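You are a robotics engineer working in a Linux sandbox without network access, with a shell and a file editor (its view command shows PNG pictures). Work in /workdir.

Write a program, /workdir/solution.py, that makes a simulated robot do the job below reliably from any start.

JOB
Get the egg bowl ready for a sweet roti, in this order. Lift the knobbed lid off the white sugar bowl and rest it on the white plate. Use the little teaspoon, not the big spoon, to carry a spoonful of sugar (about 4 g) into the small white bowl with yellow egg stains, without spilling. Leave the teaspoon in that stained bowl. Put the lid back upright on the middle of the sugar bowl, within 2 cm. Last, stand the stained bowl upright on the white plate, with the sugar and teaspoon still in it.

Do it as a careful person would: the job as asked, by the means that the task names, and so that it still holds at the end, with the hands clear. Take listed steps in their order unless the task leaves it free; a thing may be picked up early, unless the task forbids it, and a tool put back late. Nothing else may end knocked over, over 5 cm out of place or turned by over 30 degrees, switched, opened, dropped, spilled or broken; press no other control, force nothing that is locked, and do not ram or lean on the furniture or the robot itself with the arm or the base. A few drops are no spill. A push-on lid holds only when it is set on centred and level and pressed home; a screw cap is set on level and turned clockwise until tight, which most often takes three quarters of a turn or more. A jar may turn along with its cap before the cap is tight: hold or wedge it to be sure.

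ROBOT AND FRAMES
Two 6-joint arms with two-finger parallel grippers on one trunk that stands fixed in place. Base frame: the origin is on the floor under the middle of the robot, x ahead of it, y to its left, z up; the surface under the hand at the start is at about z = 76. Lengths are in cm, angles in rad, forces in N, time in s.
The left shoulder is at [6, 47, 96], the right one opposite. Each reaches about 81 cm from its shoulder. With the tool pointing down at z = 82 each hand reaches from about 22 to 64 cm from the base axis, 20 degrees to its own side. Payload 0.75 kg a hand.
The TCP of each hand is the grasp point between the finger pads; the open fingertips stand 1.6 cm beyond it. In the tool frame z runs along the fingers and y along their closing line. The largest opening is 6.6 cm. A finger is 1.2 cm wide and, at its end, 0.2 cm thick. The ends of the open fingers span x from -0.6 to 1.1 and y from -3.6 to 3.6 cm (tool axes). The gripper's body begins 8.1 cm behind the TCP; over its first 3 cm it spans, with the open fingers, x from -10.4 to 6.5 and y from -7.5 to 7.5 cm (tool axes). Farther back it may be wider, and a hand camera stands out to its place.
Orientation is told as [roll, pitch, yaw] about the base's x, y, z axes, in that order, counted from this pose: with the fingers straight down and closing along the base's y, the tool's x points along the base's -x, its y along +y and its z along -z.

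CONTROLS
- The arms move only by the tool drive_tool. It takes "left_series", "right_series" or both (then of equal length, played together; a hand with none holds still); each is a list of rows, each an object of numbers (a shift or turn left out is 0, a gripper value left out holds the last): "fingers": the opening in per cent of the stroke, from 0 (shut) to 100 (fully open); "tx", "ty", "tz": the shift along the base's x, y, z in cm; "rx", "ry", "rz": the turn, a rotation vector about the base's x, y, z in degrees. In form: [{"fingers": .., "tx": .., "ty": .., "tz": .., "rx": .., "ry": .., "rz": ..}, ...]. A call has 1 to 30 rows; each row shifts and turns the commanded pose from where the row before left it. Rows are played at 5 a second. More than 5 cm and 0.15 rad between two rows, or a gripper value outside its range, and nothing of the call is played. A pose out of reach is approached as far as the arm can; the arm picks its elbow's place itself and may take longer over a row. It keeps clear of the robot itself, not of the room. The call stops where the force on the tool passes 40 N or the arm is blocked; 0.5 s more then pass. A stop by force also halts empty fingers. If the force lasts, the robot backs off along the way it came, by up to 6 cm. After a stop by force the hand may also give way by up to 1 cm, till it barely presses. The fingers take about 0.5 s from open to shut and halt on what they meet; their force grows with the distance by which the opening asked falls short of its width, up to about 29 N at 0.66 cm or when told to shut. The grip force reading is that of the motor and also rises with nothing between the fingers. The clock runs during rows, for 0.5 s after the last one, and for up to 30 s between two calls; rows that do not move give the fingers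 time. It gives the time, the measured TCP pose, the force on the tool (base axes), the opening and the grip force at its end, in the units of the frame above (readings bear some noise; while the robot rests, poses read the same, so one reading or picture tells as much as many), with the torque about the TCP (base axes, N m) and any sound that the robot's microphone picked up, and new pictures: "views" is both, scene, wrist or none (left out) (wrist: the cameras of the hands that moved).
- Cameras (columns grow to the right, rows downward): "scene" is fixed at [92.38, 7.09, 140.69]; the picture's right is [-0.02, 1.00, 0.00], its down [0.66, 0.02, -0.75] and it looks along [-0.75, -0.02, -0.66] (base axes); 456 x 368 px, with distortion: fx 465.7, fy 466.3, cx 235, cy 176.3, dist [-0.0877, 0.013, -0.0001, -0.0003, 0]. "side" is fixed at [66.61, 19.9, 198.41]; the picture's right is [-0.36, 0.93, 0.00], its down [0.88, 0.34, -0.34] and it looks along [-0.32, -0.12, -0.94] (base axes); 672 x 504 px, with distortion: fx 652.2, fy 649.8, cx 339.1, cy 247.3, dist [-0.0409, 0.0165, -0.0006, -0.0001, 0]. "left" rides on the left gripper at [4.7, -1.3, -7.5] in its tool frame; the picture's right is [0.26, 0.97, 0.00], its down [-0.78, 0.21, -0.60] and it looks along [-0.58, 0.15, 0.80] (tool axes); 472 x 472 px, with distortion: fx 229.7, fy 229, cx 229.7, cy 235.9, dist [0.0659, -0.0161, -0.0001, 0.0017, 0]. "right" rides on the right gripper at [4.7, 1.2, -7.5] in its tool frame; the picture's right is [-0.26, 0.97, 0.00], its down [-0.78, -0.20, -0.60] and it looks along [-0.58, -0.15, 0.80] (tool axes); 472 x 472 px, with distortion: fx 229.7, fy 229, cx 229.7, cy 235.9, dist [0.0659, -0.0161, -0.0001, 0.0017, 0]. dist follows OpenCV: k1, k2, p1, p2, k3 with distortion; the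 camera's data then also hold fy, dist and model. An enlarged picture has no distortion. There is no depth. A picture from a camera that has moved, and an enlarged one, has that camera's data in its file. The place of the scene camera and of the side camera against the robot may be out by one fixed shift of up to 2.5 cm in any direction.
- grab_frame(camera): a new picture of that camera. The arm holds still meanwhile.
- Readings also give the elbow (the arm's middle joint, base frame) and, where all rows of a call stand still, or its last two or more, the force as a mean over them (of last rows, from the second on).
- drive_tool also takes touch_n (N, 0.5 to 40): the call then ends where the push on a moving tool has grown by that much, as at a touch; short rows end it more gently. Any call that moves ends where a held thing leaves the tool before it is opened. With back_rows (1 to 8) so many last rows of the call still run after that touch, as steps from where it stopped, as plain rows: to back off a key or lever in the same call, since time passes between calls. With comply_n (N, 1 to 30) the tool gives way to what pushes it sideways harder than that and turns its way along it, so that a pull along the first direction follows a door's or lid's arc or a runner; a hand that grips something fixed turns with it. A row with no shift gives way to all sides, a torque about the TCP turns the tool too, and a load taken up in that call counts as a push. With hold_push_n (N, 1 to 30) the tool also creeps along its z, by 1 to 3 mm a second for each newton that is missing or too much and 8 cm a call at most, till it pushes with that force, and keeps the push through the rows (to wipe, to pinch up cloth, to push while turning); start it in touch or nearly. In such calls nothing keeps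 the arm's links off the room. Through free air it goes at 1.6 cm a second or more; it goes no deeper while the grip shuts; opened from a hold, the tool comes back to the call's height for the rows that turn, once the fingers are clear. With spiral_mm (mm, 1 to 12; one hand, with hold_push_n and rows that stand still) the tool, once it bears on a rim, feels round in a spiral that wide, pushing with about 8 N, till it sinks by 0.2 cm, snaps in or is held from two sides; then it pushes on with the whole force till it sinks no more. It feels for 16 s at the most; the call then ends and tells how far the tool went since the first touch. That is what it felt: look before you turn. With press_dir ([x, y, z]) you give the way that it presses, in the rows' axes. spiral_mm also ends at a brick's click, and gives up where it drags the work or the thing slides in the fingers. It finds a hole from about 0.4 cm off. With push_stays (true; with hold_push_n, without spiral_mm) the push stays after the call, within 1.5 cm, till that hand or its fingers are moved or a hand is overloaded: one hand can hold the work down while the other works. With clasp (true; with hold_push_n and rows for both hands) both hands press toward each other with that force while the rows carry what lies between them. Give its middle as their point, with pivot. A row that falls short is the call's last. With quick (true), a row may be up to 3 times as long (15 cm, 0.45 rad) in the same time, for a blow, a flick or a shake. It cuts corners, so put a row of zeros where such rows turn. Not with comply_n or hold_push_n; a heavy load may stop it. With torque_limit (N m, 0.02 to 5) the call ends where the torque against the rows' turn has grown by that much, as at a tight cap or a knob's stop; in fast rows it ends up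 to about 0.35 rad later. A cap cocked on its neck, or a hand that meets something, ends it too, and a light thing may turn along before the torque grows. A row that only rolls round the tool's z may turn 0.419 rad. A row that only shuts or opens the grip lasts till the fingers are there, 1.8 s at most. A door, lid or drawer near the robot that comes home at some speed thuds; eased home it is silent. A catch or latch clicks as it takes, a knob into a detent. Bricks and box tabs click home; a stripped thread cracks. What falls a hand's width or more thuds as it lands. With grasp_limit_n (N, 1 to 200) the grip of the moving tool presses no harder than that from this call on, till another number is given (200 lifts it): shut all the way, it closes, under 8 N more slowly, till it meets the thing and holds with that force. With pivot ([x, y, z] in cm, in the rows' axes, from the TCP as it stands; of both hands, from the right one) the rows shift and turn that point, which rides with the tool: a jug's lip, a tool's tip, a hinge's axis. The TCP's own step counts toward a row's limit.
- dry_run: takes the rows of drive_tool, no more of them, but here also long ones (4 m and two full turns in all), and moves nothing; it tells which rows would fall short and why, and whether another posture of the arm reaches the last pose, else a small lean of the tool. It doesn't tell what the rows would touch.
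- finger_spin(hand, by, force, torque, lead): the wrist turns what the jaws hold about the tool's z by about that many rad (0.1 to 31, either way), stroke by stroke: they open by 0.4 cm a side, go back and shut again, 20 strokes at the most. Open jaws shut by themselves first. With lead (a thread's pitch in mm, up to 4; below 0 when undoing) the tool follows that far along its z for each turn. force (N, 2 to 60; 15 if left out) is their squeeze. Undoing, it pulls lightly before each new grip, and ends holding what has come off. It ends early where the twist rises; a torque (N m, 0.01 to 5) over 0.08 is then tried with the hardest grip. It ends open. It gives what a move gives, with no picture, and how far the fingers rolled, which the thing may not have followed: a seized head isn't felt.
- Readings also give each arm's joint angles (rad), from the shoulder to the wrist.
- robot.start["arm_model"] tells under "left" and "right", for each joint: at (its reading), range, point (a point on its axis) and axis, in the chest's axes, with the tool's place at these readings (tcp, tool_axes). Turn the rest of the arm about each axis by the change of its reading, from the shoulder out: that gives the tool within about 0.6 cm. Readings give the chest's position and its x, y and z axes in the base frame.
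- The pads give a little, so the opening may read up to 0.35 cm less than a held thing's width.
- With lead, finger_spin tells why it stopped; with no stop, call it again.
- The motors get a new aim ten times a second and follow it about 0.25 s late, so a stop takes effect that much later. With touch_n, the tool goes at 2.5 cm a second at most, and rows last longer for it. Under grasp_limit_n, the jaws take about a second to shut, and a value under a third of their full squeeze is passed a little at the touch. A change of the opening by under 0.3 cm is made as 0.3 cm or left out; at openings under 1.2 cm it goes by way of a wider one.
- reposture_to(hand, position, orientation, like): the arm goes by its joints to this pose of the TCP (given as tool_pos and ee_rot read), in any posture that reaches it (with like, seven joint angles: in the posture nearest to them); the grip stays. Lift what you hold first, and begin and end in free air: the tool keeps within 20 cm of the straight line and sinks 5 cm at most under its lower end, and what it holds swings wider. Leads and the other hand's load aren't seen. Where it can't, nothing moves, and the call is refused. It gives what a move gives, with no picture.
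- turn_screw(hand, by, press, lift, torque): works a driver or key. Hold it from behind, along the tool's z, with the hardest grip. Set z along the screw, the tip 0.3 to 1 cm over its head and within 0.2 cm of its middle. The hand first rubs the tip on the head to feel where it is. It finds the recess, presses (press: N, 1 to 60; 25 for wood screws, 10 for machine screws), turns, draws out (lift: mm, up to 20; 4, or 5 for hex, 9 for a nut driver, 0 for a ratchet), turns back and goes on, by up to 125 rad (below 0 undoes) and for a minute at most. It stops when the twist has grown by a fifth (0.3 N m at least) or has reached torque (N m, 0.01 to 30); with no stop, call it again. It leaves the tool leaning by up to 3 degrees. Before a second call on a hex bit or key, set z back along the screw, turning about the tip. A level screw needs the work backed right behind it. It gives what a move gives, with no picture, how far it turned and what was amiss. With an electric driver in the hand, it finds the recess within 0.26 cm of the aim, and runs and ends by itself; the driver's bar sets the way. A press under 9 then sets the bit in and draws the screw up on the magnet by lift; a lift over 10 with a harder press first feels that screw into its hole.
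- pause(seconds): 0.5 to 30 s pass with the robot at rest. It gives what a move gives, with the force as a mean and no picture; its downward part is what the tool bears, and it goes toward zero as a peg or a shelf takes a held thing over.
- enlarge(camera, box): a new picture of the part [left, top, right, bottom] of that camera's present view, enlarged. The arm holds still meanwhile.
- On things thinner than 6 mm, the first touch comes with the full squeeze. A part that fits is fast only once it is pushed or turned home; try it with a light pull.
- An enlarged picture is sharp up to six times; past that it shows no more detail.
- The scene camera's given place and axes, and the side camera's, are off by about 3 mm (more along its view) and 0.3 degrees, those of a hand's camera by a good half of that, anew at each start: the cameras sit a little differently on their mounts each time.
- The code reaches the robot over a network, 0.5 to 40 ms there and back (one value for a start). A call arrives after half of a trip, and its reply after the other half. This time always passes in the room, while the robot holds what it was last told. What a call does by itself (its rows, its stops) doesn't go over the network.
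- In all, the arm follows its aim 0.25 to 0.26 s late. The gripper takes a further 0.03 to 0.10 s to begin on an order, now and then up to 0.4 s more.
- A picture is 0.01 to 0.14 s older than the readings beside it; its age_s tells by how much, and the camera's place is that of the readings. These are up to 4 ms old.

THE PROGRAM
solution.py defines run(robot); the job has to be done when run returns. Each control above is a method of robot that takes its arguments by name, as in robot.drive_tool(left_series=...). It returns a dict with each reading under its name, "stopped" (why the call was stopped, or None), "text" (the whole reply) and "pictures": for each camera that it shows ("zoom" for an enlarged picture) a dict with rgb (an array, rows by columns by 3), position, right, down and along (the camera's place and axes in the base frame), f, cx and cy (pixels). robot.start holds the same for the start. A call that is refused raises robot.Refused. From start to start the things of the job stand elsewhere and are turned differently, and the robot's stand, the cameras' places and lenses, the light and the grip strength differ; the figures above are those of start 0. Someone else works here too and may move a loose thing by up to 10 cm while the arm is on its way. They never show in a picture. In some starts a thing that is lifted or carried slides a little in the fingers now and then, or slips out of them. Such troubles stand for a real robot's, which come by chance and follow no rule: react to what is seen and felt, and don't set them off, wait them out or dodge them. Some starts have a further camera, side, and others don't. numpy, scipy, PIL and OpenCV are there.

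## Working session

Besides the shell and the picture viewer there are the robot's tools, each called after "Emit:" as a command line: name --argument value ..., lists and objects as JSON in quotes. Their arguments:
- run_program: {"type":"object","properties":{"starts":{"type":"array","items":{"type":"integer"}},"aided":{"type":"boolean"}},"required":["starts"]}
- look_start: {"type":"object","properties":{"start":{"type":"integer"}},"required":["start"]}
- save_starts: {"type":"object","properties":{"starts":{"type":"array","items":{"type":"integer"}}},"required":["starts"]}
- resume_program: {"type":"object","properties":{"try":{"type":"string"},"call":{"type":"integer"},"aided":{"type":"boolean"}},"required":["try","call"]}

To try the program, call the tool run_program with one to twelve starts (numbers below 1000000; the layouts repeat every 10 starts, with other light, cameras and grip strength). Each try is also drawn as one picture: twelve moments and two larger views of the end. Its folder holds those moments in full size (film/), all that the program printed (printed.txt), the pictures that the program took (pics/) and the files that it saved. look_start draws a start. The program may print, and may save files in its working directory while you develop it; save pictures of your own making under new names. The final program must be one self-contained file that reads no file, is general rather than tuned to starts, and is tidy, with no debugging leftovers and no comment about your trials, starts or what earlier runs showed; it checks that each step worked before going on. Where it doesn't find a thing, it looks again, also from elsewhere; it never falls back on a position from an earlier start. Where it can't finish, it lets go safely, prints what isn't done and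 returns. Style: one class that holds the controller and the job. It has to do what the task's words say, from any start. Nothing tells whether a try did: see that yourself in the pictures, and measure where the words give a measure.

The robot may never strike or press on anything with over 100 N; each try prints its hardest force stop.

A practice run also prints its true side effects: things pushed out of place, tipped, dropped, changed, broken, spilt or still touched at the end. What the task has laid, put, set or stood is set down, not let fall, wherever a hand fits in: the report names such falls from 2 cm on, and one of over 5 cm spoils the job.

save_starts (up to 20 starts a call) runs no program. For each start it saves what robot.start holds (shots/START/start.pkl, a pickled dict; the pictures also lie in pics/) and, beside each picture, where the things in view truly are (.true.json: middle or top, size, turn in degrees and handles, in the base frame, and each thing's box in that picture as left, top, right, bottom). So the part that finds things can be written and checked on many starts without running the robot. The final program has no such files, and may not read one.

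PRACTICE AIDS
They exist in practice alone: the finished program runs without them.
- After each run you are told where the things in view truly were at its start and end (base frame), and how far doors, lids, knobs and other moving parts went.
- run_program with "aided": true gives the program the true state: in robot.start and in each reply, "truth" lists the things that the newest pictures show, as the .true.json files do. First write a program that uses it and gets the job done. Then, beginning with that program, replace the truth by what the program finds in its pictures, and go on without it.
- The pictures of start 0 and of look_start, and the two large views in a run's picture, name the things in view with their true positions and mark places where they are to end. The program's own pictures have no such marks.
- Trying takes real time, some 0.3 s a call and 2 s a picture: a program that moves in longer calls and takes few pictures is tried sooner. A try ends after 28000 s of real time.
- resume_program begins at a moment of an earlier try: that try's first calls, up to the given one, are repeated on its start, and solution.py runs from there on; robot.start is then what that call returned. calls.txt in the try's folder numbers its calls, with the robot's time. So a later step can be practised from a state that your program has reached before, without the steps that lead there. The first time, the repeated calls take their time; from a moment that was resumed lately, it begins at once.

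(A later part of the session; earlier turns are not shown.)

```bash
cd /workdir && sed -n 520,1010p core.py
```

```text
        return own | (self.slots(self.things[name].holder) if name in self.things else set())

    def view(self, camera, picture):
        placed = np.eye(4)
        u, _, v = np.linalg.svd(np.c_[picture["right"], picture["down"], picture["along"]])
        placed[:3, :3], placed[:3, 3] = u @ v, picture["position"]
        image = np.asarray(picture["rgb"], np.float32)
        view = SimpleNamespace(
            camera=camera, reading=self.now, image=image, smooth=cv2.GaussianBlur(image, (0, 0), 1.0),
            placed=inverse(self.read_pose(camera)) @ placed if camera in HANDS else placed,
            focal=np.array([picture["f"], picture.get("fy", picture["f"])]),
            centre=np.array([picture["cx"], picture["cy"]]), dist=np.array(picture.get("dist", np.zeros(5))),
            clear=np.zeros(image.shape[:2], np.float32))
        view.clear[3:-3, 3:-3] = 1
        if camera in HANDS:
            self.mask_fingers(view)
            self.loosen_play(camera)
        view.screens = self.screens(camera)
        view.edges = edge_field(image, 1.0)
        view.wide_edges = edge_field(image, 1.8) * view.clear[..., None]
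        return view

    def mask_fingers(self, view):
        half = view.reading[view.camera + "_gripper_width"] / 2
        for side in (-1, 1):
            corners = [(x, side * (half + y), z) for z, xs, ys in (
                (1.65, (-.35, .95), (-.05, .5)), (-3, (-1.5, 2.2), (-.05, 2.4)), (-5.8, (-2, 2.9), (-.05, 4.5)))
                for x in xs for y in ys]
            pixels = project(view, apply(inverse(view.placed), corners))
            cv2.fillConvexPoly(view.clear, cv2.convexHull(np.round(pixels).astype(np.int32)), 0)

    def screens(self, camera):
        """Boxes round the arms that may stand in a camera's way: the pose of a link, and its boxes' corners."""
        found = []
        for hand in set(HANDS) - {camera}:
            gripper = [*BODY_BOXES, *finger_boxes(self.now[hand + "_gripper_width"])]
            for pose, boxes in zip(self.links(hand, self.joints(hand)), (LINK_BOXES[:1], LINK_BOXES[1:], gripper)):
                found.append((pose, np.array([corners(box) for box in boxes])))
        return found

    def unscreened(self, view, points):
        """Which points no arm hides from a camera."""
        keep, eye = np.ones(len(points), bool), self.eye(view)[:3, 3]
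        for pose, boxes in view.screens:
            local = apply(inverse(pose), points)
            parts = (boxes[:, :, None] - local) / (apply(inverse(pose), eye) - local + 1e-9)
            keep &= (np.maximum(parts.min(1).max(2), 0) > np.minimum(parts.max(1).min(2), 1)).all(0)
        return keep

    def loosen_play(self, hand):
        """What was learnt about the joints' play holds only near the posture in which it was seen."""
        arm, slot, joints = self.arms[hand], SLOTS[hand + " play"], self.read_joints(hand)
        keep = 0.0 if arm.seen_at is None else .97 * np.exp(-np.linalg.norm(joints - arm.seen_at) / 1.5)
        arm.seen_at = joints
        self.mean[slot] *= keep
        self.cov[slot, :] *= keep
        self.cov[:, slot] *= keep
        self.cov[slot, slot] += np.diag((1 - keep ** 2) * JOINT_PLAY ** 2)

    def eye(self, view, state=None):
        state = self.mean if state is None else state
        if view.camera in HANDS:
            return self.tool(view.camera, view.reading, state) @ view.placed
        error = state[SLOTS[view.camera]]
        return shift(*error[:3]) @ view.placed @ turn(*error[3:])

    def pixels(self, view, points):
        return project(view, apply(inverse(self.eye(view)), points))

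    def unhidden(self, points, eye, poses):
        """Which points none of the round things at these poses hides from the eye."""
        rays = points[:, None] + unit(eye - points)[:, None] * np.linspace(.3, 4.4, 60)[:, None] ** 2
        keep = np.ones(len(points), bool)
        for name in poses.keys() & self.shapes.keys():
            keep &= ~inside(self.shapes[name], apply(inverse(poses[name]), rays)).any(1)
        return keep

    def contour(self, name, eye, poses):
        """Points and normals, in its own frame, of what the eye sees of a thing's outline."""
        own = apply(inverse(poses[name]), eye)
        points, normals = spoon_outline(own) if name == "spoon" else round_outline(self.shapes[name], own)
        end_on = name == "spoon" and abs(unit(own)[0]) > .87
        keep = self.unhidden(apply(poses[name], points), eye, poses) & (not end_on)
        return points[keep], normals[keep]

    def outline(self, view, names, state):
        """The outlines of things in a view as far as other things leave them, and how they move with the state."""
        eye = self.eye(view, state)
        poses = {name: self.frame(name, view.reading, state) for name in self.things}
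        parts = []
        for index, name in enumerate(names):
            seen = inverse(eye) @ poses[name]
            points, normals = self.contour(name, eye[:3, 3], poses)
            ahead = apply(seen, points)[:, 2] > 2
            points, normals = points[ahead], normals[ahead]
            moves = np.zeros((len(points), 3, len(state)))
            for i in self.slots(name) | self.slots(view.camera):
                tried = state.copy()
                tried[i] += 1e-4
                moved = inverse(self.eye(view, tried)) @ self.frame(name, view.reading, tried)
                moves[:, :, i] = apply((moved - seen) / 1e-4, points)
            parts.append((apply(seen, points), normals @ seen[:3, :3].T, moves, np.full(len(points), index)))
        points, normals, moves, owner = (np.concatenate(part) for part in zip(*parts))
        pixels = project(view, points)
        lens = np.stack([(project(view, points + 1e-3 * axis) - pixels) / 1e-3 for axis in np.eye(3)], -1)
        across = unit(np.einsum("nij,nj->ni", lens, normals))
        return SimpleNamespace(points=points, moves=moves, owner=owner, pixels=pixels, across=across,
                               slope=np.einsum("ni,nij,njk->nk", across, lens, moves),
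                               open=self.unscreened(view, apply(eye, points)))

    def find_edges(self, view, line, reach):
        """For each outline point: the way to the best edge across it, that edge's worth, and whether it is in sight."""
        steps = np.arange(-reach - .5, reach + .51, .5)
        comb = line.pixels[:, None] + line.across[:, None] * steps[:, None]
        along = (line.across[:, ::-1] * [1, -1])[:, None]
        colours = sum(sample(view.smooth, comb + k * along) for k in (-1.5, 0, 1.5)) / 3
        rise = np.linalg.norm(colours[:, 2:] - colours[:, :-2], axis=2)
        agree = (sample(view.edges, comb[:, 1:-1]) * doubled(line.across)[:, None]).sum(2)
        peak = (rise[:, 1:-1] >= rise[:, 2:]) & (rise[:, 1:-1] > rise[:, :-2])
        worth = peak * np.clip(agree[:, 1:-1] / .6, 0, 1) * (sample(view.clear, comb[:, 2:-2]) > .99)
        best = (worth * rise[:, 1:-1] ** .3 * np.exp(-.5 * (steps[2:-2] / reach) ** 2)).argmax(1)
        rows = np.arange(len(best))
        a, b, c = (rise[rows, best + k] for k in range(3))
        gap = steps[best + 2] + .5 * np.clip(.5 * (a - c) / (a - 2 * b + c - 1e-6), -1, 1)
        sight = (sample(view.clear, line.pixels) > .99) & line.open
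        return gap, worth[rows, best] * sight, sight

    def guesses(self, view, names, root):
        """A few states, out of all that are likely, at which the outlines lie best on the picture's edges."""
        line = self.outline(view, names, self.mean)
        size = np.array(view.clear.shape[::-1])
        near = np.nonzero((np.abs(line.pixels - size / 2) < size / 2 + 40).all(1) & line.open)[0]
        if len(near) < 12:
            return []
        random = np.random.default_rng(0)
        near = random.permutation(near)[:160]
        _, sway, axes = np.linalg.svd(line.slope[near] @ root / np.sqrt(len(near)), full_matrices=False)
        count = int((sway > .5).sum())
        if sway[0] < 1:
            return [self.mean]
        sway, axes = sway[:count], root @ axes[:count].T
        moves = (line.moves[near] @ axes).reshape(-1, count).astype(np.float32)
        wanted = doubled(line.across[near])
        tries = random.normal(size=(int(np.clip(60 * np.prod(np.maximum(sway / 1.5, 1)), 400, 8000)), count)) * 1.2
        for step in (4, 3, 2, 1.4, 1, .7):
            points = line.points[near] + (tries.astype(np.float32) @ moves.T).reshape(len(tries), -1, 3)
            score = (sample(view.wide_edges, project(view, points)) * wanted).sum((1, 2)) - .5 * (tries ** 2).sum(1)
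            leaders = []
            for i in np.argsort(-score)[:600]:
                if len(leaders) < 12 and all(np.linalg.norm((tries[i] - k) * sway) > max(step, 2.5) for k in leaders):
                    leaders.append(tries[i])
            noise = random.normal(size=(len(leaders) * 60, count)) * np.minimum(.6, step / sway / np.sqrt(count / 2))
            tries = np.vstack([leaders, np.repeat(leaders, 60, 0) + noise])
        return [self.mean + axes @ leader for leader in leaders[:3]]

    def refine(self, view, names, state, root):
        """Draw the outlines onto the picture's edges, starting from a state."""
        z = np.linalg.solve(root, state - self.mean)
        for reach in (4, 3, 2):
            line = self.outline(view, names, self.mean + root @ z)
            gap, worth, sight = self.find_edges(view, line, reach)
            slope, begin = line.slope @ root, z
            for _ in range(4):
                miss = gap - slope @ (z - begin)
                weight = worth / (1 + (miss / (.3 * reach)) ** 2) / 2.0 ** 2
                sure = slope.T @ (slope * weight[:, None]) + np.eye(len(z))
                z = z + np.linalg.solve(sure, slope.T @ (weight * miss) - z)
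        hit = worth * np.exp(-.5 * ((gap - slope @ (z - begin)) / 1.0) ** 2)
        total = np.bincount(line.owner, minlength=len(names))
        seen = np.bincount(line.owner, sight, len(names))
        hits = np.bincount(line.owner, hit, len(names))
        return SimpleNamespace(state=self.mean + root @ z, cov=root @ np.linalg.solve(sure, root.T),
                               score=hit.sum() - .3 * sight.sum() - z @ z, strain=float(np.sqrt(z @ z)),
                               sight=dict(zip(names, seen / np.maximum(total, 1))), points=dict(zip(names, seen)),
                               match=dict(zip(names, hits / np.maximum(seen, 1))))

    def root(self):
        return np.linalg.cholesky(self.cov + 1e-10 * np.eye(len(self.mean)))

    def fit(self, view, names):
        """The best agreement of the estimate with a picture; None if the things are out of its view."""
        root = self.root()
        fits = [self.refine(view, names, state, root) for state in self.guesses(view, names, root)]
        return max(fits, key=lambda fit: fit.score, default=None)

    def accept(self, fit):
        self.mean, self.cov = fit.state, (fit.cov + fit.cov.T) / 2

    def picture(self, camera):
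        return self.view(camera, self.robot.grab_frame(camera=camera)["pictures"][camera])

    def close_up(self, whole, point, radius):
        """An enlarged picture of a fixed camera round a point; None if the point is out of its view."""
        seen = apply(inverse(self.eye(whole)), point)
        middle, half = project(whole, seen), radius * whole.focal[0] / max(seen[2], 1)
        size = np.array(whole.clear.shape[::-1])
        if not ((middle > 0) & (middle < size)).all():
            return None
        box = np.r_[np.maximum(middle - half, 0), np.minimum(middle + half, size)].astype(int).tolist()
        return self.view(whole.camera, self.robot.enlarge(camera=whole.camera, box=box)["pictures"]["zoom"])

    # ------------------------------------------------------------------ search

    def riders(self, name):
        """A thing and what rests on it."""
        return [name] + [other for other, thing in self.things.items() if thing.holder == name]

    def edge_rating(self, view, name, base):
        """Rates places by how well a thing's outline lies on edges there."""
        poses = {name: base, **{part: base @ self.things[part].pose
                                for part in self.riders(name)[1:] if part in self.shapes}}

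        def rate(eye, swept):
            eye = apply(base, (0, 0, 100)) if name == "spoon" else eye
            lines = [(poses[part], *self.contour(part, eye, poses)) for part in poses]
            points = np.vstack([apply(pose, points) for pose, points, _ in lines])
            along = np.cross(np.vstack([normals @ pose[:3, :3].T for pose, _, normals in lines]), unit(points - eye))
            some = slice(None, None, len(points) // 50 + 1)
            pixels = swept(points[some])
            tangents = unit(swept(points[some] + .1 * along[some])[0] - pixels[0])
            return -np.einsum("oypk,ypk->oy", sample(view.wide_edges, pixels), doubled(tangents)) / pixels.shape[2]
        return rate

    def steel_rating(self, view, base, middle):
        """Rates places by how much a spoon there would be glinting steel with bare table on both sides."""
        scale = view.focal[0] / max(np.linalg.norm(self.eye(view)[:3, 3] - middle), 15)
        grey = view.image.mean(2)
        ground = cv2.medianBlur(grey.astype(np.uint8), int(2.8 * scale) * 2 + 1).astype(np.float32)
        fine, coarse = (cv2.GaussianBlur(grey, (0, 0), max(.6, .06 * scale) + more) for more in (0, .25 * scale))
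        glint, contrast = (np.clip(cv2.GaussianBlur(image, (0, 0), max(.5, .12 * scale)), 0, 1) for image in (
            np.abs(fine - coarse) / (.06 * ground + 4), np.minimum(np.abs(grey - ground) / (.2 * ground + 12), 1)))
        neutral = np.clip(2 - np.ptp(view.smooth, axis=2) / (.2 * view.smooth.max(2) + 8), 0, 1) * view.clear
        for name in self.things.keys() & self.shapes.keys():
            seen = apply(inverse(self.eye(view)) @ self.frame(name, view.reading), self.surfaces[name][::5] * 1.04)
            if seen[:, 2].min() > 2:
                cv2.fillConvexPoly(neutral, cv2.convexHull(np.round(project(view, seen)).astype(np.int32)), 0)
        steel = (.7 * glint + .3 * contrast) * neutral
        bare = (1 - .4 * (glint + contrast)) * neutral * np.clip(view.smooth.max(2) / 20 - 3, 0, 1)

        def rate(_, swept):
            handle, bowl, ends = (sample(steel, swept(apply(base, part))).mean(2)
                                  for part in (SPOON_SPINE, SPOON_HOLLOW, SPOON_BEYOND))
            sides = np.minimum(*(sample(bare, swept(apply(base, part))).mean(2) for part in SPOON_SIDES))
            return (handle + bowl + np.minimum(handle, bowl)) / 3 + .8 * np.minimum(sides / .7 - 1, 0) - .25 * ends
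        return rate

    def scan(self, view, name, base, middle, reach):
        """The places within `reach` of a middle that suit a thing posed there as `base`, the best first."""
        eye = self.eye(view)
        back, size = inverse(eye), np.array(view.clear.shape[::-1])
        yaws = np.arange(0, 2 * np.pi, np.pi / 36) if name == "spoon" else [0.0]
        turns = np.array([turn(z=yaw)[:3, :3].T for yaw in yaws])
        steps = np.linspace(-2, 2, 15)[1:] - 1 / 7
        offsets = np.stack(np.meshgrid(steps, steps), -1).reshape(-1, 2).astype(np.float32)
        cells = np.arange(-4 * np.ceil(reach / 4 - .5), reach + 2, 4)
        lying_spoon = name == "spoon" and base[2, 2] > .99
        rate = self.steel_rating(view, base, middle) if lying_spoon else self.edge_rating(view, name, base)

        def swept(cell, points):
            """The pixels of points under every offset and yaw round a cell."""
            pixels, *beside = (project(view, apply(back, points @ turns + cell + way)) for way in (0, *np.eye(3)[:2]))
            return pixels.astype(np.float32) + np.tensordot(offsets, (beside - pixels).astype(np.float32), 1)

        found = []
        for cell in (middle + [x, y, 0] for x in cells for y in cells if np.hypot(x, y) < reach + 2):
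            centre = apply(back, cell)
            if centre[2] > 3 and (np.abs(project(view, centre) - size / 2) < .6 * size).all():
                score = rate(eye[:3, 3] - cell, partial(swept, cell))
                best, yaw = np.unravel_index(score.argmax(), score.shape)
                found.append((score[best, yaw], shift(*cell + [*offsets[best], 0]) @ turn(z=yaws[yaw]) @ base))
        places = []
        for score, pose in sorted(found, key=lambda item: -item[0]):
            if all(np.abs(pose - other).max() > .8 for _, other in places):
                places.append((score, pose))
        return places

    def colouring(self, view, name):
        """The share of a round thing's visible surface that has its colour: yellow inside the bowl, else white."""
        eye, poses = self.eye(view)[:3, 3], {other: self.frame(other, view.reading) for other in self.things}
        points = self.surfaces[name][::3]
        if name == "bowl":
            points = points[(points[:, 2] < 5) & inside(self.shapes[name], points - [0, 0, .2])]
        elif name == "pot":
            points = points[~inside(self.shapes[name], points * [1.04, 1.04, 1])]
        points = apply(poses[name], points)
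        pixels = self.pixels(view, points[self.unhidden(points, eye, poses) & self.unscreened(view, points)])
        colours = sample(view.smooth, pixels[sample(view.clear, pixels) > .99]) if len(pixels) else []
        if len(colours) < 10:
            return 0.0
        red, green, blue = colours.T
        tint = np.ptp(colours, axis=1) / (colours.max(1) + 1)
        if name == "bowl":
            return float(np.mean((tint > .2) & (green > blue) & (red > .9 * green)))
        return float(np.mean((tint < .22) & (colours.max(1) > 70)))

    def unsettle(self, name, far=False):
        """Allow for a held thing sliding in the fingers, and for any other lying a little off."""
        holder = self.things[name].holder
        if holder in HANDS:
            self.loosen(name, (3.5 if far else 1) * SLIDE, self.tool(holder))
        elif name == "spoon":
            self.loosen(name, (3.5 if far else 1) * (LEANING if holder else LYING))
        else:
            self.loosen(name, (12 if far else 1) * NUDGE)

    def patient_fit(self, view, names):
        """A fit in which a thing that matches poorly, and was not just seen, may be farther off than expected."""
        fit = self.fit(view, names)
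        for name in sorted(set(names) - self.just_seen):
            if fit and fit.points[name] > 30 and fit.match[name] < SURE[name] + .1 * (name in {"spoon", *self.held()}):
                cov = self.cov.copy()
                self.unsettle(name, far=True)
                wider = self.fit(view, names)
                if wider and wider.points[name] > 30 and wider.match[name] > max(FOUND[name], fit.match[name] + .08):
                    fit = wider
                else:
                    self.cov = cov
        return fit

    def observe(self, view):
        """Correct the estimate by a picture. Returns the things that it shows where they are believed to be.

        Those that it should show plainly, and does not, are noted as the view's `missing`.
        """
        names, view.missing = list(self.things), set()
        while names:
            fit = self.patient_fit(view, names)
            if fit is None:
                break
            astray = [name for name in names if fit.points[name] > 10 and fit.match[name] < .28]
            if not astray:
                seen = {name for name in names if fit.points[name] > 15 and fit.match[name] > SURE[name]}
                if seen:
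                    self.accept(fit)
                    self.just_seen |= {name for name in seen if fit.points[name] > 30}
                    for name in set(names) - self.just_seen:
                        if fit.points[name] > 15:
                            self.unsettle(name)
                if view.camera in HANDS and any(self.things[name].holder not in HANDS for name in seen):
                    self.arms[view.camera].sighted = True
                return seen
            view.missing |= {name for name in astray if fit.points[name] > 35}
            names = [name for name in names if name not in astray]
        return set()

    def hideouts(self, name, anywhere):
        """Where a thing may be: (its pose there, round which point, how far off, how unsure, on what)."""
        flat, askew = [.4, .4, .01, 0, 0, 0], [.4, .4, .3, .08, .08, 0]
        if name == "spoon":
            flat, askew = 2 * LYING + [0, .1, 0, 0, 0, 0], 2 * LEANING
        base = shift(z=-FOOT[name])
        if anywhere:
            return [(base, WORK_MIDDLE, 40, flat, None)]
        last = upright(self.frame(name))
        base = turn(z=bearing(last[:, 0])) @ base
        places = [(base, np.r_[last[:2, 3], TABLE], 16, flat, None)]
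        if name in ("lid", "bowl"):
            places.append((shift(z=SEAT["plate"]) @ base, self.where("plate"), 2, flat, "plate"))
            places.append((shift(z=1.3) @ base, self.where("plate"), 6, askew, "plate"))
        if name == "lid":
            places.append((np.eye(4), self.where("pot"), 1, askew, "pot"))
        if name == "spoon":
            places += [(spoon_pose((0, 0, 0), 0, *LEANS[vessel]), self.where(vessel), 1, askew, vessel) for vessel in LEANS
                       if np.linalg.norm((self.where(name, (3, 0, 0)) - self.where(vessel))[:2]) < 6]
        return places

    def try_out(self, view, name, pose, spread, holder=None):
        """Suppose a thing to be near a pose. Returns the share of its outline that then lies on edges, and the fit."""
        self.put(name, pose, spread, holder)
        fit = self.fit(view, [part for part in self.riders(name) if part == name or part in self.shapes])
        if fit is None or fit.sight[name] < .4 or fit.points[name] < (75 if name == "spoon" else 30):
            return 0.0, fit
        return sum(fit.match[part] * fit.points[part] for part in fit.match) / sum(fit.points.values()), fit

    def find(self, view, name, anywhere=False):
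        """Search a picture for a thing and take up its new place. Returns whether it was found."""
        things, mean, cov = dict(self.things), self.mean.copy(), self.cov.copy()
        hideouts, found = self.hideouts(name, anywhere), []
        if name == "pot" and "lid" not in self.things:
            self.put("lid", np.eye(4), [.08, .08, .02, .005, .005, 0])
            self.things["lid"].holder = "pot"
        for base, middle, reach, spread, holder in hideouts:
            for score, place in self.scan(view, name, base, middle, reach)[:2 if holder else 4]:
                match, fit = self.try_out(view, name, place, spread, holder)
                if match > FOUND[name]:
                    prior, self.mean = self.mean, fit.state
                    pose, coloured = self.frame(name), name == "spoon" or self.colouring(view, name) > .6
                    self.mean = prior
                    if coloured and (name != "spoon" or holder or self.is_teaspoon(view, place, score, match)):
                        found.append((match * fit.sight[name] ** .3, fit.state, pose, spread, holder))
        if not found:
            self.things, self.mean, self.cov = things, mean, cov
            return False
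        _, state, pose, spread, holder = max(found, key=lambda item: item[0])
        prior, self.mean = self.mean, state
        self.put(name, pose, np.maximum(spread, [.5, .5, 0, 0, 0, 0] if holder else [4, 4, 0, 0, 0, 0]), holder)
        state, self.mean = self.mean, prior
        self.mean[SLOTS[name]] = 0
        self.accept(self.refine(view, [name], state, self.root()))
        return True

    def is_teaspoon(self, view, place, score, match):
        """Whether a candidate on the table is seen large, is clearly a spoon, and is not rather the big spoon."""
        if score < .55 or score + match < 1.15 or view.focal[0] < 5 * np.linalg.norm((self.eye(view) - place)[:3, 3]):
            return False
        return all(self.try_out(view, "spoon", big, [.6, .4, .01, 0, 0, .05])[0] < match + .03
                   for _, big in self.scan(view, "spoon", BIG_SPOON, place[:3, 3], 3)[:2])

    def lookout(self, hand, point, distance=30):
        """Joint angles from which a hand's camera looks at a point, as steeply as the arm's reach allows."""
        ray = np.array([4.7, 0, -7.5]) + distance * np.array([-.26, 0, .965])
        for tilt in np.radians([0, 10, 20, 30, 40, 50]):
            joints = self.solve(hand, self.aim(hand, ray, point, tilt))
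            if self.room(hand, joints) > .3:
                return joints
        return None

    def close_ups(self, point, radius=15, besides=None):
        for whole in self.fixed:
            view = whole.camera != besides and self.close_up(whole, point, radius)
            if view:
                yield view

    def views_of(self, points, besides=None):
        """Pictures of places from wherever they can be had: the fixed cameras, then the free hands."""
        for point in points:
            yield from self.close_ups(point, 17, besides)
        for point in points if len(points) > 1 else points[0] + np.array([(0, 0, 0), (-3, 10, 0), (-3, -10, 0)]):
            for hand in sorted(HANDS, key=lambda hand: np.linalg.norm(point - self.arms[hand].shoulder)):
                joints = self.lookout(hand, point)
                if hand not in (*self.grips, besides) and joints is not None and self.make_way(hand, joints):
                    self.travel(hand, joints)
                    yield self.picture(hand)

    def confirm(self, name, views):
        """Go through pictures until one shows a thing, in its place or elsewhere. Returns whether one did."""
        return any(name in self.observe(view) or name not in self.held() and self.discover(view, name) for view in views)

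    def discover(self, view, name, anywhere=False):
        """Find a thing in a picture. A spoon counts only if another camera then shows it there too."""
        before = dict(self.things), self.mean.copy(), self.cov.copy()
        if not self.find(view, name, anywhere):
            return False
        if name != "spoon" or any(name in self.observe(other) for other in islice(
                self.views_of([self.foot(name)], besides=view.camera), 3)):
            return True
        self.things, self.mean, self.cov = before
        return False

    def search(self, name):
        """Look for a thing all over the work area."""
        wide = [] if name == "spoon" else self.close_ups(WORK_MIDDLE, 36)
        for view in chain(wide, self.views_of(WORK_TILES)):
            self.observe(view)
            if self.discover(view, name, anywhere=True):
                return
        raise Setback("the %s was not found" % LABELS[name])

    def locate(self, name):
        """Make sure where a thing is, and note that there is table under it."""
        if name not in self.things or not self.confirm(name, self.views_of([self.foot(name)])):
            self.search(name)
        if self.things[name].holder is None:
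            feet = [(-6.2, 0, 0), (4.2, 0, 0)] if name == "spoon" else [
                apply(turn(z=angle), (.8 * PROFILES[name][1][0], 0, 0)) for angle in np.arange(8) * np.pi / 4]
            self.table_points += list(self.where(name, feet)[:, :2])

    def review(self, view, *needed):
        """Take in a picture, and look closer at what it misses. Returns the things that turn out to have been moved."""
        seen, moved = self.observe(view), []
        missing = view.missing - {part for name in self.held() for part in self.riders(name)}
        for name in [name for name in self.things if name in missing or name in needed and name not in seen]:
            before = self.foot(name)
            found = self.confirm(name, chain(self.close_ups(before, 17), [view]))
            if np.linalg.norm(self.foot(name) - before) > 1 or (not found and name in missing and name in needed):
                moved.append(name)
        return moved

    def watch(self, hand, *needed):
        """Look with a hand's camera; nothing may have been moved since the way was planned."""
        for name in self.review(self.picture(hand), *needed):
            raise Setback("the %s is not where it was" % LABELS[name])

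    def sight_in(self, hand):
        """Let a hand's camera see known things from well above, which tells where the hand truly is."""
        names = sorted(self.things, key=lambda name: np.linalg.norm(self.where(name) - self.arms[hand].shoulder))
        for name, distance in product(names, (30, 25)):
            joints = self.lookout(hand, self.foot(name), distance)
            if not self.arms[hand].sighted and joints is not None and self.make_way(hand, joints):
                self.travel(hand, joints)
                self.observe(self.picture(hand))
```

```bash
cd /workdir && sed -n 1010,1360p core.py
```

```text
                self.observe(self.picture(hand))
        if not self.arms[hand].sighted:
            raise Setback("the %s hand's camera shows nothing known" % hand)

    # ------------------------------------------------------------------ planning

    def held(self):
        return {grip.name for grip in self.grips.values()}

    def cloud(self, without=()):
        """Points on the things and on the robot's own deck."""
        return np.vstack([DECK_EDGE, *(apply(self.frame(name), self.surfaces[name])
                                       for name in self.things if name not in without)])

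    def clearance(self, hand, keys, opening, touching=()):
        """The least gap round the gripper along joint angles; its fingers may come near the things it is touching."""
        others, everything = self.cloud({*touching, *self.held()}), self.cloud(self.held())
        boxes = [(corners(box), everything) for box in BODY_BOXES]
        boxes += [(corners(box), others) for box in finger_boxes(opening)]
        least = 5.0
        for joints in keys:
            pose = self.forward(hand, joints)
            for (low, high), points in boxes:
                local = apply(inverse(pose), points)
                least = min(least, np.maximum(low - local, local - high).max(1).min())
                if high[2] < -2 or not touching:
                    least = min(least, apply(pose, list(product(*zip(low, high))))[:, 2].min() - TABLE)
        return least

    def load_gap(self, name, poses):
        """The least gap between a thing at these poses and the other things."""
        tree = cKDTree(self.cloud(self.riders(name)))
        return min(tree.query(apply(pose, self.surfaces[name][::2]), distance_upper_bound=3)[0].min() for pose in poses)

    def ease(self, hand, keys, opening, touching):
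        """How comfortable joint angles are, by reach and by clearance; below zero if they will not do."""
        if keys is None or min(self.room(hand, joints) for joints in keys) < .02:
            return -1.0
        gap = self.clearance(hand, keys, opening, touching)
        return -1.0 if gap < .3 else min(.45, *(self.room(hand, joints) for joints in keys)) + .15 * min(gap, 1.5)

    def lid_grasp(self, hand, tilt):
        return self.aim(hand, (.27, 0, .55), self.where("lid", (0, 0, 8.8)), tilt)

    def rim_grasp(self, hand, tilt, spin, swing):
        heading = self.heading(hand, self.where("bowl")) + swing
        wall = self.where("bowl") + apply(turn(z=heading), (-5.42, 0, 4.55))
        return tool_pose(wall, heading, tilt, spin) @ shift(-.27, 0, -1.0)

    def handle_grasp(self, along, tilt, spin=0.0, lean=0.0):
        """The fingers on the edges of the spoon's handle, as deep as the table lets them go."""
        height = np.interp(along, SPOON[:, 0], SPOON[:, 2])
        pose = shift(along, 0, height) @ turn(x=lean) @ tool_pose((0, 0, 0), 0, tilt, spin) @ shift(-.27, 0, -1.2)
        tips = [(x, side * (OPENING["spoon"] / 2 + .2), 1.55) for x in (.8, -.23) for side in (-1, 1)]
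        return self.frame("spoon") @ pose @ shift(z=apply(pose, tips)[:, 2].min() / -pose[2, 2])

    def approach(self, grasp):
        """Poses on the way to a grasp."""
        return [shift(z=8) @ grasp @ shift(z=-3), grasp @ shift(z=-4), grasp @ shift(z=-1.5), grasp]

    def level(self, hand, held, spin, point, target, pitch=0.0):
        """The outward pose that brings a point of a held thing to a target, the thing level or pitched by so much."""
        up = turn(z=-spin)[:3, :3] @ held[:3, :3] @ [-np.sin(pitch), 0, np.cos(pitch)]
        twist = up[0] * up[1] / (up[0] ** 2 + .02)
        tilt = np.arctan2(-up[0] * np.hypot(1, twist), -up[2])
        return self.aim(hand, apply(held, point), target, tilt, spin + np.arctan(twist))

    def in_hand(self, hand):
        return inverse(self.tool(hand)) @ self.frame(self.grips[hand].name)

    def standing(self, hand, name, held, spin, foot):
        return self.level(hand, held, spin, (0, 0, FOOT[name]), foot)

    def carrying(self, hand, foot, _=0):
        """The hand's pose in which the lid or the bowl that it holds is upright with its foot at a point."""
        return self.standing(hand, self.grips[hand].name, self.in_hand(hand), self.grips[hand].spin, foot)

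    def seat(self, support):
        """The point on which a thing is to stand: on another thing, or as given on the table."""
        return self.where(support, (0, 0, SEAT[support])) if isinstance(support, str) else support

    def plan_move(self, name, support):
        """The easiest way for one hand to take the lid or the bowl and stand it on a support, if there is one."""
        if name == "lid":
            options = [(hand, partial(self.lid_grasp, hand, tilt), 0.0, .1 * tilt)
                       for hand, tilt in product(HANDS, np.radians(np.arange(22, 65, 6)))]
        else:
            options = [(hand, partial(self.rim_grasp, hand, tilt, spin, swing), spin,
                        1.5 * tilt + .2 * abs(swing) + .03 * (spin * MIRROR[hand][0] > 0))
                       for hand, tilt, spin, swing in product(HANDS, np.radians([18, 25, 32]), (np.pi / 2, -np.pi / 2),
                                                              (0, .6, -.6))]
        best = None
        for hand, grasp, spin, cost in options:
            held = inverse(grasp()) @ self.frame(name)
            down = self.joint_path(hand, [self.standing(hand, name, held, spin, self.seat(support))])
            pick = self.joint_path(hand, self.approach(grasp()))
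            ease = self.ease(hand, down and pick and pick + down, OPENING[name], (name, *self.supports(name, support)))
            if ease > 0 and (best is None or ease - cost > best[0]):
                best = ease - cost, hand, grasp, spin
        return best and best[1:]

    def supports(self, name, support):
        return [other for other in (self.things[name].holder, support) if isinstance(other, str)]

    def inland(self, point):
        """How far a point lies inside the part of the table on which things were seen to stand."""
        return cv2.pointPolygonTest(cv2.convexHull(np.array(self.table_points, np.float32)), point[:2], True)

    def free_spots(self, name, radius):
        """Points of the table that are well clear of the other things."""
        tree = cKDTree(self.cloud(self.riders(name))[:, :2])
        spots = (np.array([x, y, TABLE]) for x, y in product(np.arange(24, 62, 1.5), np.arange(-36, 40, 1.5)))
        return [spot for spot in spots if self.inland(spot) > -.5 and tree.query(spot[:2])[0] > radius]

    def plan_relay(self, name):
        """A spot on the table that both hands reach well, and a way to bring a thing there."""
        spots = sorted(self.free_spots(name, {"lid": 5, "bowl": 7}[name]), key=lambda spot: max(
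            np.linalg.norm(spot - arm.shoulder) for arm in self.arms.values()))
        for spot in spots[:12]:
            plan = self.plan_move(name, spot)
            if plan:
                return plan, spot
        raise Setback("the %s is out of reach" % LABELS[name])

    # ------------------------------------------------------------------ handling

    def raised(self, hand, joints, height):
        """The same posture with the shoulder lifted until the TCP is about this high."""
        point = self.forward(hand, joints)[:3, 3]
        angle = max(height - point[2], 0) / np.linalg.norm((point - self.arms[hand].shoulder)[:2])
        limits = (self.arms[hand].limits + [.03, -.03]).T + self.offsets(hand)
        return np.clip(joints + angle * np.array([0, -1, 0, 0, np.cos(joints[3]), 0]), *limits)

    def travel(self, hand, goal):
        """Go to joint angles over the top of everything."""
        start = self.joints(hand)
        far = np.linalg.norm((self.forward(hand, goal) - self.tool(hand))[:2, 3]) > 5
        need = min(2.5, self.clearance(hand, [start, goal], 6.6) - .2)
        for height in TABLE + np.array([0, 14, 18, 23, 29])[int(far):]:
            keys = between([start, self.raised(hand, start, height), self.raised(hand, goal, height), goal], .08)
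            poses = hand in self.grips and [self.forward(hand, joints) @ self.in_hand(hand) for joints in keys]
            if self.clearance(hand, keys, 6.6) > need and (not poses or self.load_gap(self.grips[hand].name, poses) > 1.5):
                break
        self.go(hand, keys[1:], 4.0)

    def slide(self, hand, pose, speed=1.5, within=2.0, free=True):
        """Go straight to a pose near by."""
        start = self.tool(hand)
        count = int(max(np.linalg.norm((pose - start)[:3, 3]) / 1.5, np.linalg.norm(rotation_between(start, pose)) / .1))
        poses = [blend(start, pose, part) for part in np.linspace(0, 1, count + 2)[1:]]
        self.go(hand, self.keys(hand, poses), speed, within, free)

    def park(self, hand):
        goal = self.solve(hand, self.outward(hand, np.array([25, -38 * MIRROR[hand][0], 102]), 0))
        if np.abs(goal - self.joints(hand)).max() > .15:
            self.travel(hand, goal)

    def make_way(self, hand, joints=None):
        """Park the other hand if it is free. Returns whether this hand can then go to these joint angles."""
        other = HANDS[hand == "left"]
        if other not in self.grips:
            self.park(other)
        return joints is None or np.linalg.norm((self.forward(hand, joints) - self.tool(other))[:3, 3]) > 22

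    def pick(self, hand, name, grasp, spin=0.0):
        """Close in on a thing, looking at each stage, and take it."""
        self.make_way(hand)
        self.sight_in(hand)
        keys = self.joint_path(hand, self.approach(grasp()))
        if keys is None:
            raise Setback("the %s is out of reach" % LABELS[name])
        self.travel(hand, keys[0])
        self.watch(hand, name)
        self.grip(hand, OPENING[name])
        for stage, within in ((1, .35), (2, .18)):
            self.slide(hand, self.approach(grasp())[stage], 2.0, within)
            self.watch(hand, name)
        if name == "spoon" and self.things[name].holder is None:
            self.touch_down(hand, grasp())
        else:
            self.slide(hand, grasp(), .8, .18)
        tool, pose = self.tool(hand), self.frame(name)
        width = self.grip(hand, 0)
        if not WIDTHS[name][0] < width < WIDTHS[name][1]:
            self.let_go(hand, OPENING[name])
            raise Setback("the fingers missed the %s" % LABELS[name])
        aside = (inverse(tool) @ grasp())[1, 3]
        self.put(name, self.tool(hand) @ shift(y=-aside) @ inverse(tool) @ pose, np.zeros(6), hand)
        self.loosen(name, [.15, .1, .15, .04, .04, .02], self.tool(hand))
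        self.grips[hand] = SimpleNamespace(name=name, spin=spin, width=width, for_scooping=False)

    def touch_down(self, hand, pose):
        """Feel for the table with the fingertips, near a pose that should touch it, and ease them off it again."""
        self.slide(hand, shift(z=1) @ pose, 1.0)
        felt = []
        for height in np.arange(.55, -.8, -.22):
            self.slide(hand, shift(z=height) @ pose, .5, free=False)
            felt.append((self.now[hand + "_wrist_force"][2], self.tool(hand)[2, 3] - pose[2, 3] - height))
            push, lag = np.subtract(felt[-1], np.min(felt, axis=0))
            if push / 5 + lag / .15 > 2:
                break
        self.slide(hand, shift(z=height + felt[-1][1] + .08) @ pose, .5, free=False)

    def holds(self, hand):
        return self.now[hand + "_gripper_width"] > .4 * self.grips[hand].width

    def check_grip(self, hand):
        if not self.holds(hand):
            raise Setback("the %s slipped out" % LABELS[self.grips[hand].name])

    def let_go(self, hand, opening):
        """Open the fingers, draw them back, and open them fully well above."""
        self.grip(hand, opening)
        self.slide(hand, self.tool(hand) @ shift(z=-3.5), free=False)
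        self.go(hand, [self.raised(hand, self.joints(hand), self.tool(hand)[2, 3] + 7)])
        self.grip(hand, 6.6, 1)

    def release(self, hand, pose, spread, holder):
        """Let go of a thing that then lies at about this pose."""
        grip = self.grips.pop(hand)
        self.put(grip.name, pose, spread, holder)
        self.let_go(hand, grip.width + 1.3)

    def route(self, hand, name, pose_at, goal, near):
        """Joint angles that carry a thing, as low as is safe, to a little over a goal; None if there is no way.

        pose_at gives the hand's pose from the place of the thing's foot and the part of the way that is gone.
        """
        start, parts = self.foot(name), np.linspace(0, 1, 16)
        held = inverse(self.forward(hand, near)) @ self.frame(name)
        for rise in (1.5, 2.5, 4, 6, 8, 11):
            top = max(start[2], goal[2]) + rise
            across = np.linspace([*start[:2], top], [*goal[:2], top], len(parts))
            up = [pose_at(point, 0) for point in between([start, across[0]], 1.5)[1:]]
            over = [pose_at(point, part) for point, part in zip(across, parts)]
            down = [pose_at(point, 1) for point in between([across[-1], goal + [0, 0, HOVER[name]]], 1.5)]
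            if self.load_gap(name, [pose @ held for pose in over]) > 1.2:
                keys = self.joint_path(hand, up + over + down, near)
                if keys and self.clearance(hand, keys[len(up):-len(down)], 1, self.riders(name)) > 1:
                    return keys
        return None

    def convey(self, hand, pose_at, goal):
        name = self.grips[hand].name
        keys = self.route(hand, name, pose_at, goal, self.joints(hand))
        if keys is None:
            raise Setback("there is no clear way for the %s" % LABELS[name])
        self.go(hand, keys, 2.0)
        self.check_grip(hand)

    def set_down(self, hand, support):
        """Carry the held lid or bowl to a support, lower it until it stands, and let go."""
        name, holder = self.grips[hand].name, support if isinstance(support, str) else None
        pose_at = partial(self.carrying, hand)
        self.convey(hand, pose_at, self.seat(support))
        for height in (2.5, 1):
            self.go(hand, self.keys(hand, [pose_at(self.seat(support) + [0, 0, height])]), 1.2, .2)
            self.watch(hand, *filter(None, [holder]))
        self.check_grip(hand)
        self.go(hand, self.keys(hand, [pose_at(self.seat(support) + [0, 0, .9])]), .8, .15)
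        self.go(hand, self.keys(hand, [pose_at(self.seat(support) - [0, 0, .25])]), .5, free=False)
        pose = upright(self.frame(name))
        pose[2, 3] = self.seat(support)[2] - FOOT[name]
        self.release(hand, pose, [.3, .3, .1, .04, .04, 0] if holder == "pot" else [.4, .4, .05, .01, .01, 0], holder)

    def keys(self, hand, poses):
        keys = self.joint_path(hand, poses, self.joints(hand))
        if keys is None:
            raise Setback("the %s arm does not reach" % hand)
        return keys

    def stands_on(self, name, support):
        pose = self.frame(name)
        off = np.linalg.norm(apply(pose, (0, 0, FOOT[name])) - self.seat(support))
        return off < {"pot": .7, "plate": 2.2}[support] and pose[2, 2] > np.cos(np.radians(7))

    def move(self, name, support):
        """Stand the lid or the bowl on a support, by way of the table where no one hand reaches both."""
        for _ in range(4):
            hand, goal = self.things[name].holder, support
            self.locate(support)
            if hand not in HANDS:
                self.locate(name)
                if self.stands_on(name, support):
                    return
                plan = self.plan_move(name, support)
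                if plan is None:
                    plan, goal = self.plan_relay(name)
                hand = plan[0]
                self.pick(hand, name, *plan[1:])
            self.set_down(hand, goal)
            self.observe(self.picture(hand))
        raise Setback("the %s does not stand right" % LABELS[name])

    # ------------------------------------------------------------------ the spoon

    def scoop_poses(self, held, path):
        pot = self.where("pot")
        out = turn(z=self.heading("right", pot))
        return [self.level("right", held, 0, SPOON_TIP, pot + apply(out, (ahead, 0, height)), np.radians(pitch))
                for ahead, height, pitch in path]

    def scoop_path(self, held):
        """The steepest way into the sugar that the arm reaches, and how much flatter than the best it is."""
        for flatter in (0, .25, .5, .75, 1):
            path = SCOOP_STEEP + flatter * (SCOOP_FLAT - SCOOP_STEEP)
            keys = self.joint_path("right", self.scoop_poses(held, [SCOOP_HOVER, *path]))
            if keys and min(self.room("right", joints) for joints in keys) > .1:
                return path, flatter
        return None, 2

    def plan_scoop_grasp(self):
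        """The easiest grasp that holds the spoon for scooping as it lies, if there is one, and its ease."""
        best = None, -np.inf
        for tilt in np.radians([42, 48]):
            grasp = partial(self.handle_grasp, -2.8, tilt)
            keys = self.joint_path("right", self.approach(grasp()))
            ease = self.ease("right", keys, OPENING["spoon"], self.riders(self.things["spoon"].holder or "spoon"))
            if ease > .2:
                ease -= tilt + self.scoop_path(inverse(grasp()) @ self.frame("spoon"))[1]
                best = max(best, (grasp, ease), key=lambda option: option[1])
        return best

    def staging_places(self):
        """Poses on the table, the nearest first, in which the spoon would lie ready for scooping; each with its merit."""
        thing, start = self.things["spoon"], self.where("spoon")
        for spot, swing in sorted(product(self.free_spots("spoon", 1.5), (.25, .6, .9, -.25, -.6, -.9, 1.2)),
                                  key=lambda place: np.linalg.norm(place[0] - start) + 4 * abs(place[1])):
            pose = shift(*spot) @ turn(z=self.heading("right", spot) + swing)
            inland = min(map(self.inland, apply(pose, [(-4, 0, 0), (4.5, 0, 0)])))
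            gap = self.load_gap("spoon", [pose]) if inland > -.5 else 0
            if gap > 1.4:
                self.things["spoon"] = SimpleNamespace(holder=None, pose=pose @ inverse(nudge(self.mean[SLOTS["spoon"]])))
                grasp, ease = self.plan_scoop_grasp()
                self.things["spoon"] = thing
                if grasp:
                    yield pose, ease + .04 * min(inland, 2.5) + .05 * min(gap, 3) - .1 * abs(swing)

    def swinging(self, held, swing):
        """The hand's poses along a route on which the spoon, held so and kept level, turns by an angle."""
        first = bearing(self.frame("spoon")[:, 0])
        return lambda point, part: shift(*point) @ turn(z=first + part * swing) @ inverse(held)

    def plan_turn(self, goal):
        """The easiest way for a hand to take the spoon and lay it at a goal, if there is one."""
        start = self.frame("spoon")
        angle = wrap(bearing(goal[:, 0]) - bearing(start[:, 0]))
        for along, lean in ((-.6, 0), (-2.8, 0), (-.6, .2), (-.6, -.2), (-.6, .4), (-.6, -.4), (-5, 0)):
            options = []
            for hand, tilt, spin, swing in product(HANDS, (0, .3, -.3, .55, -.55), (0, np.pi),
                                                   (angle, angle - 2 * np.pi * np.sign(angle))):
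```

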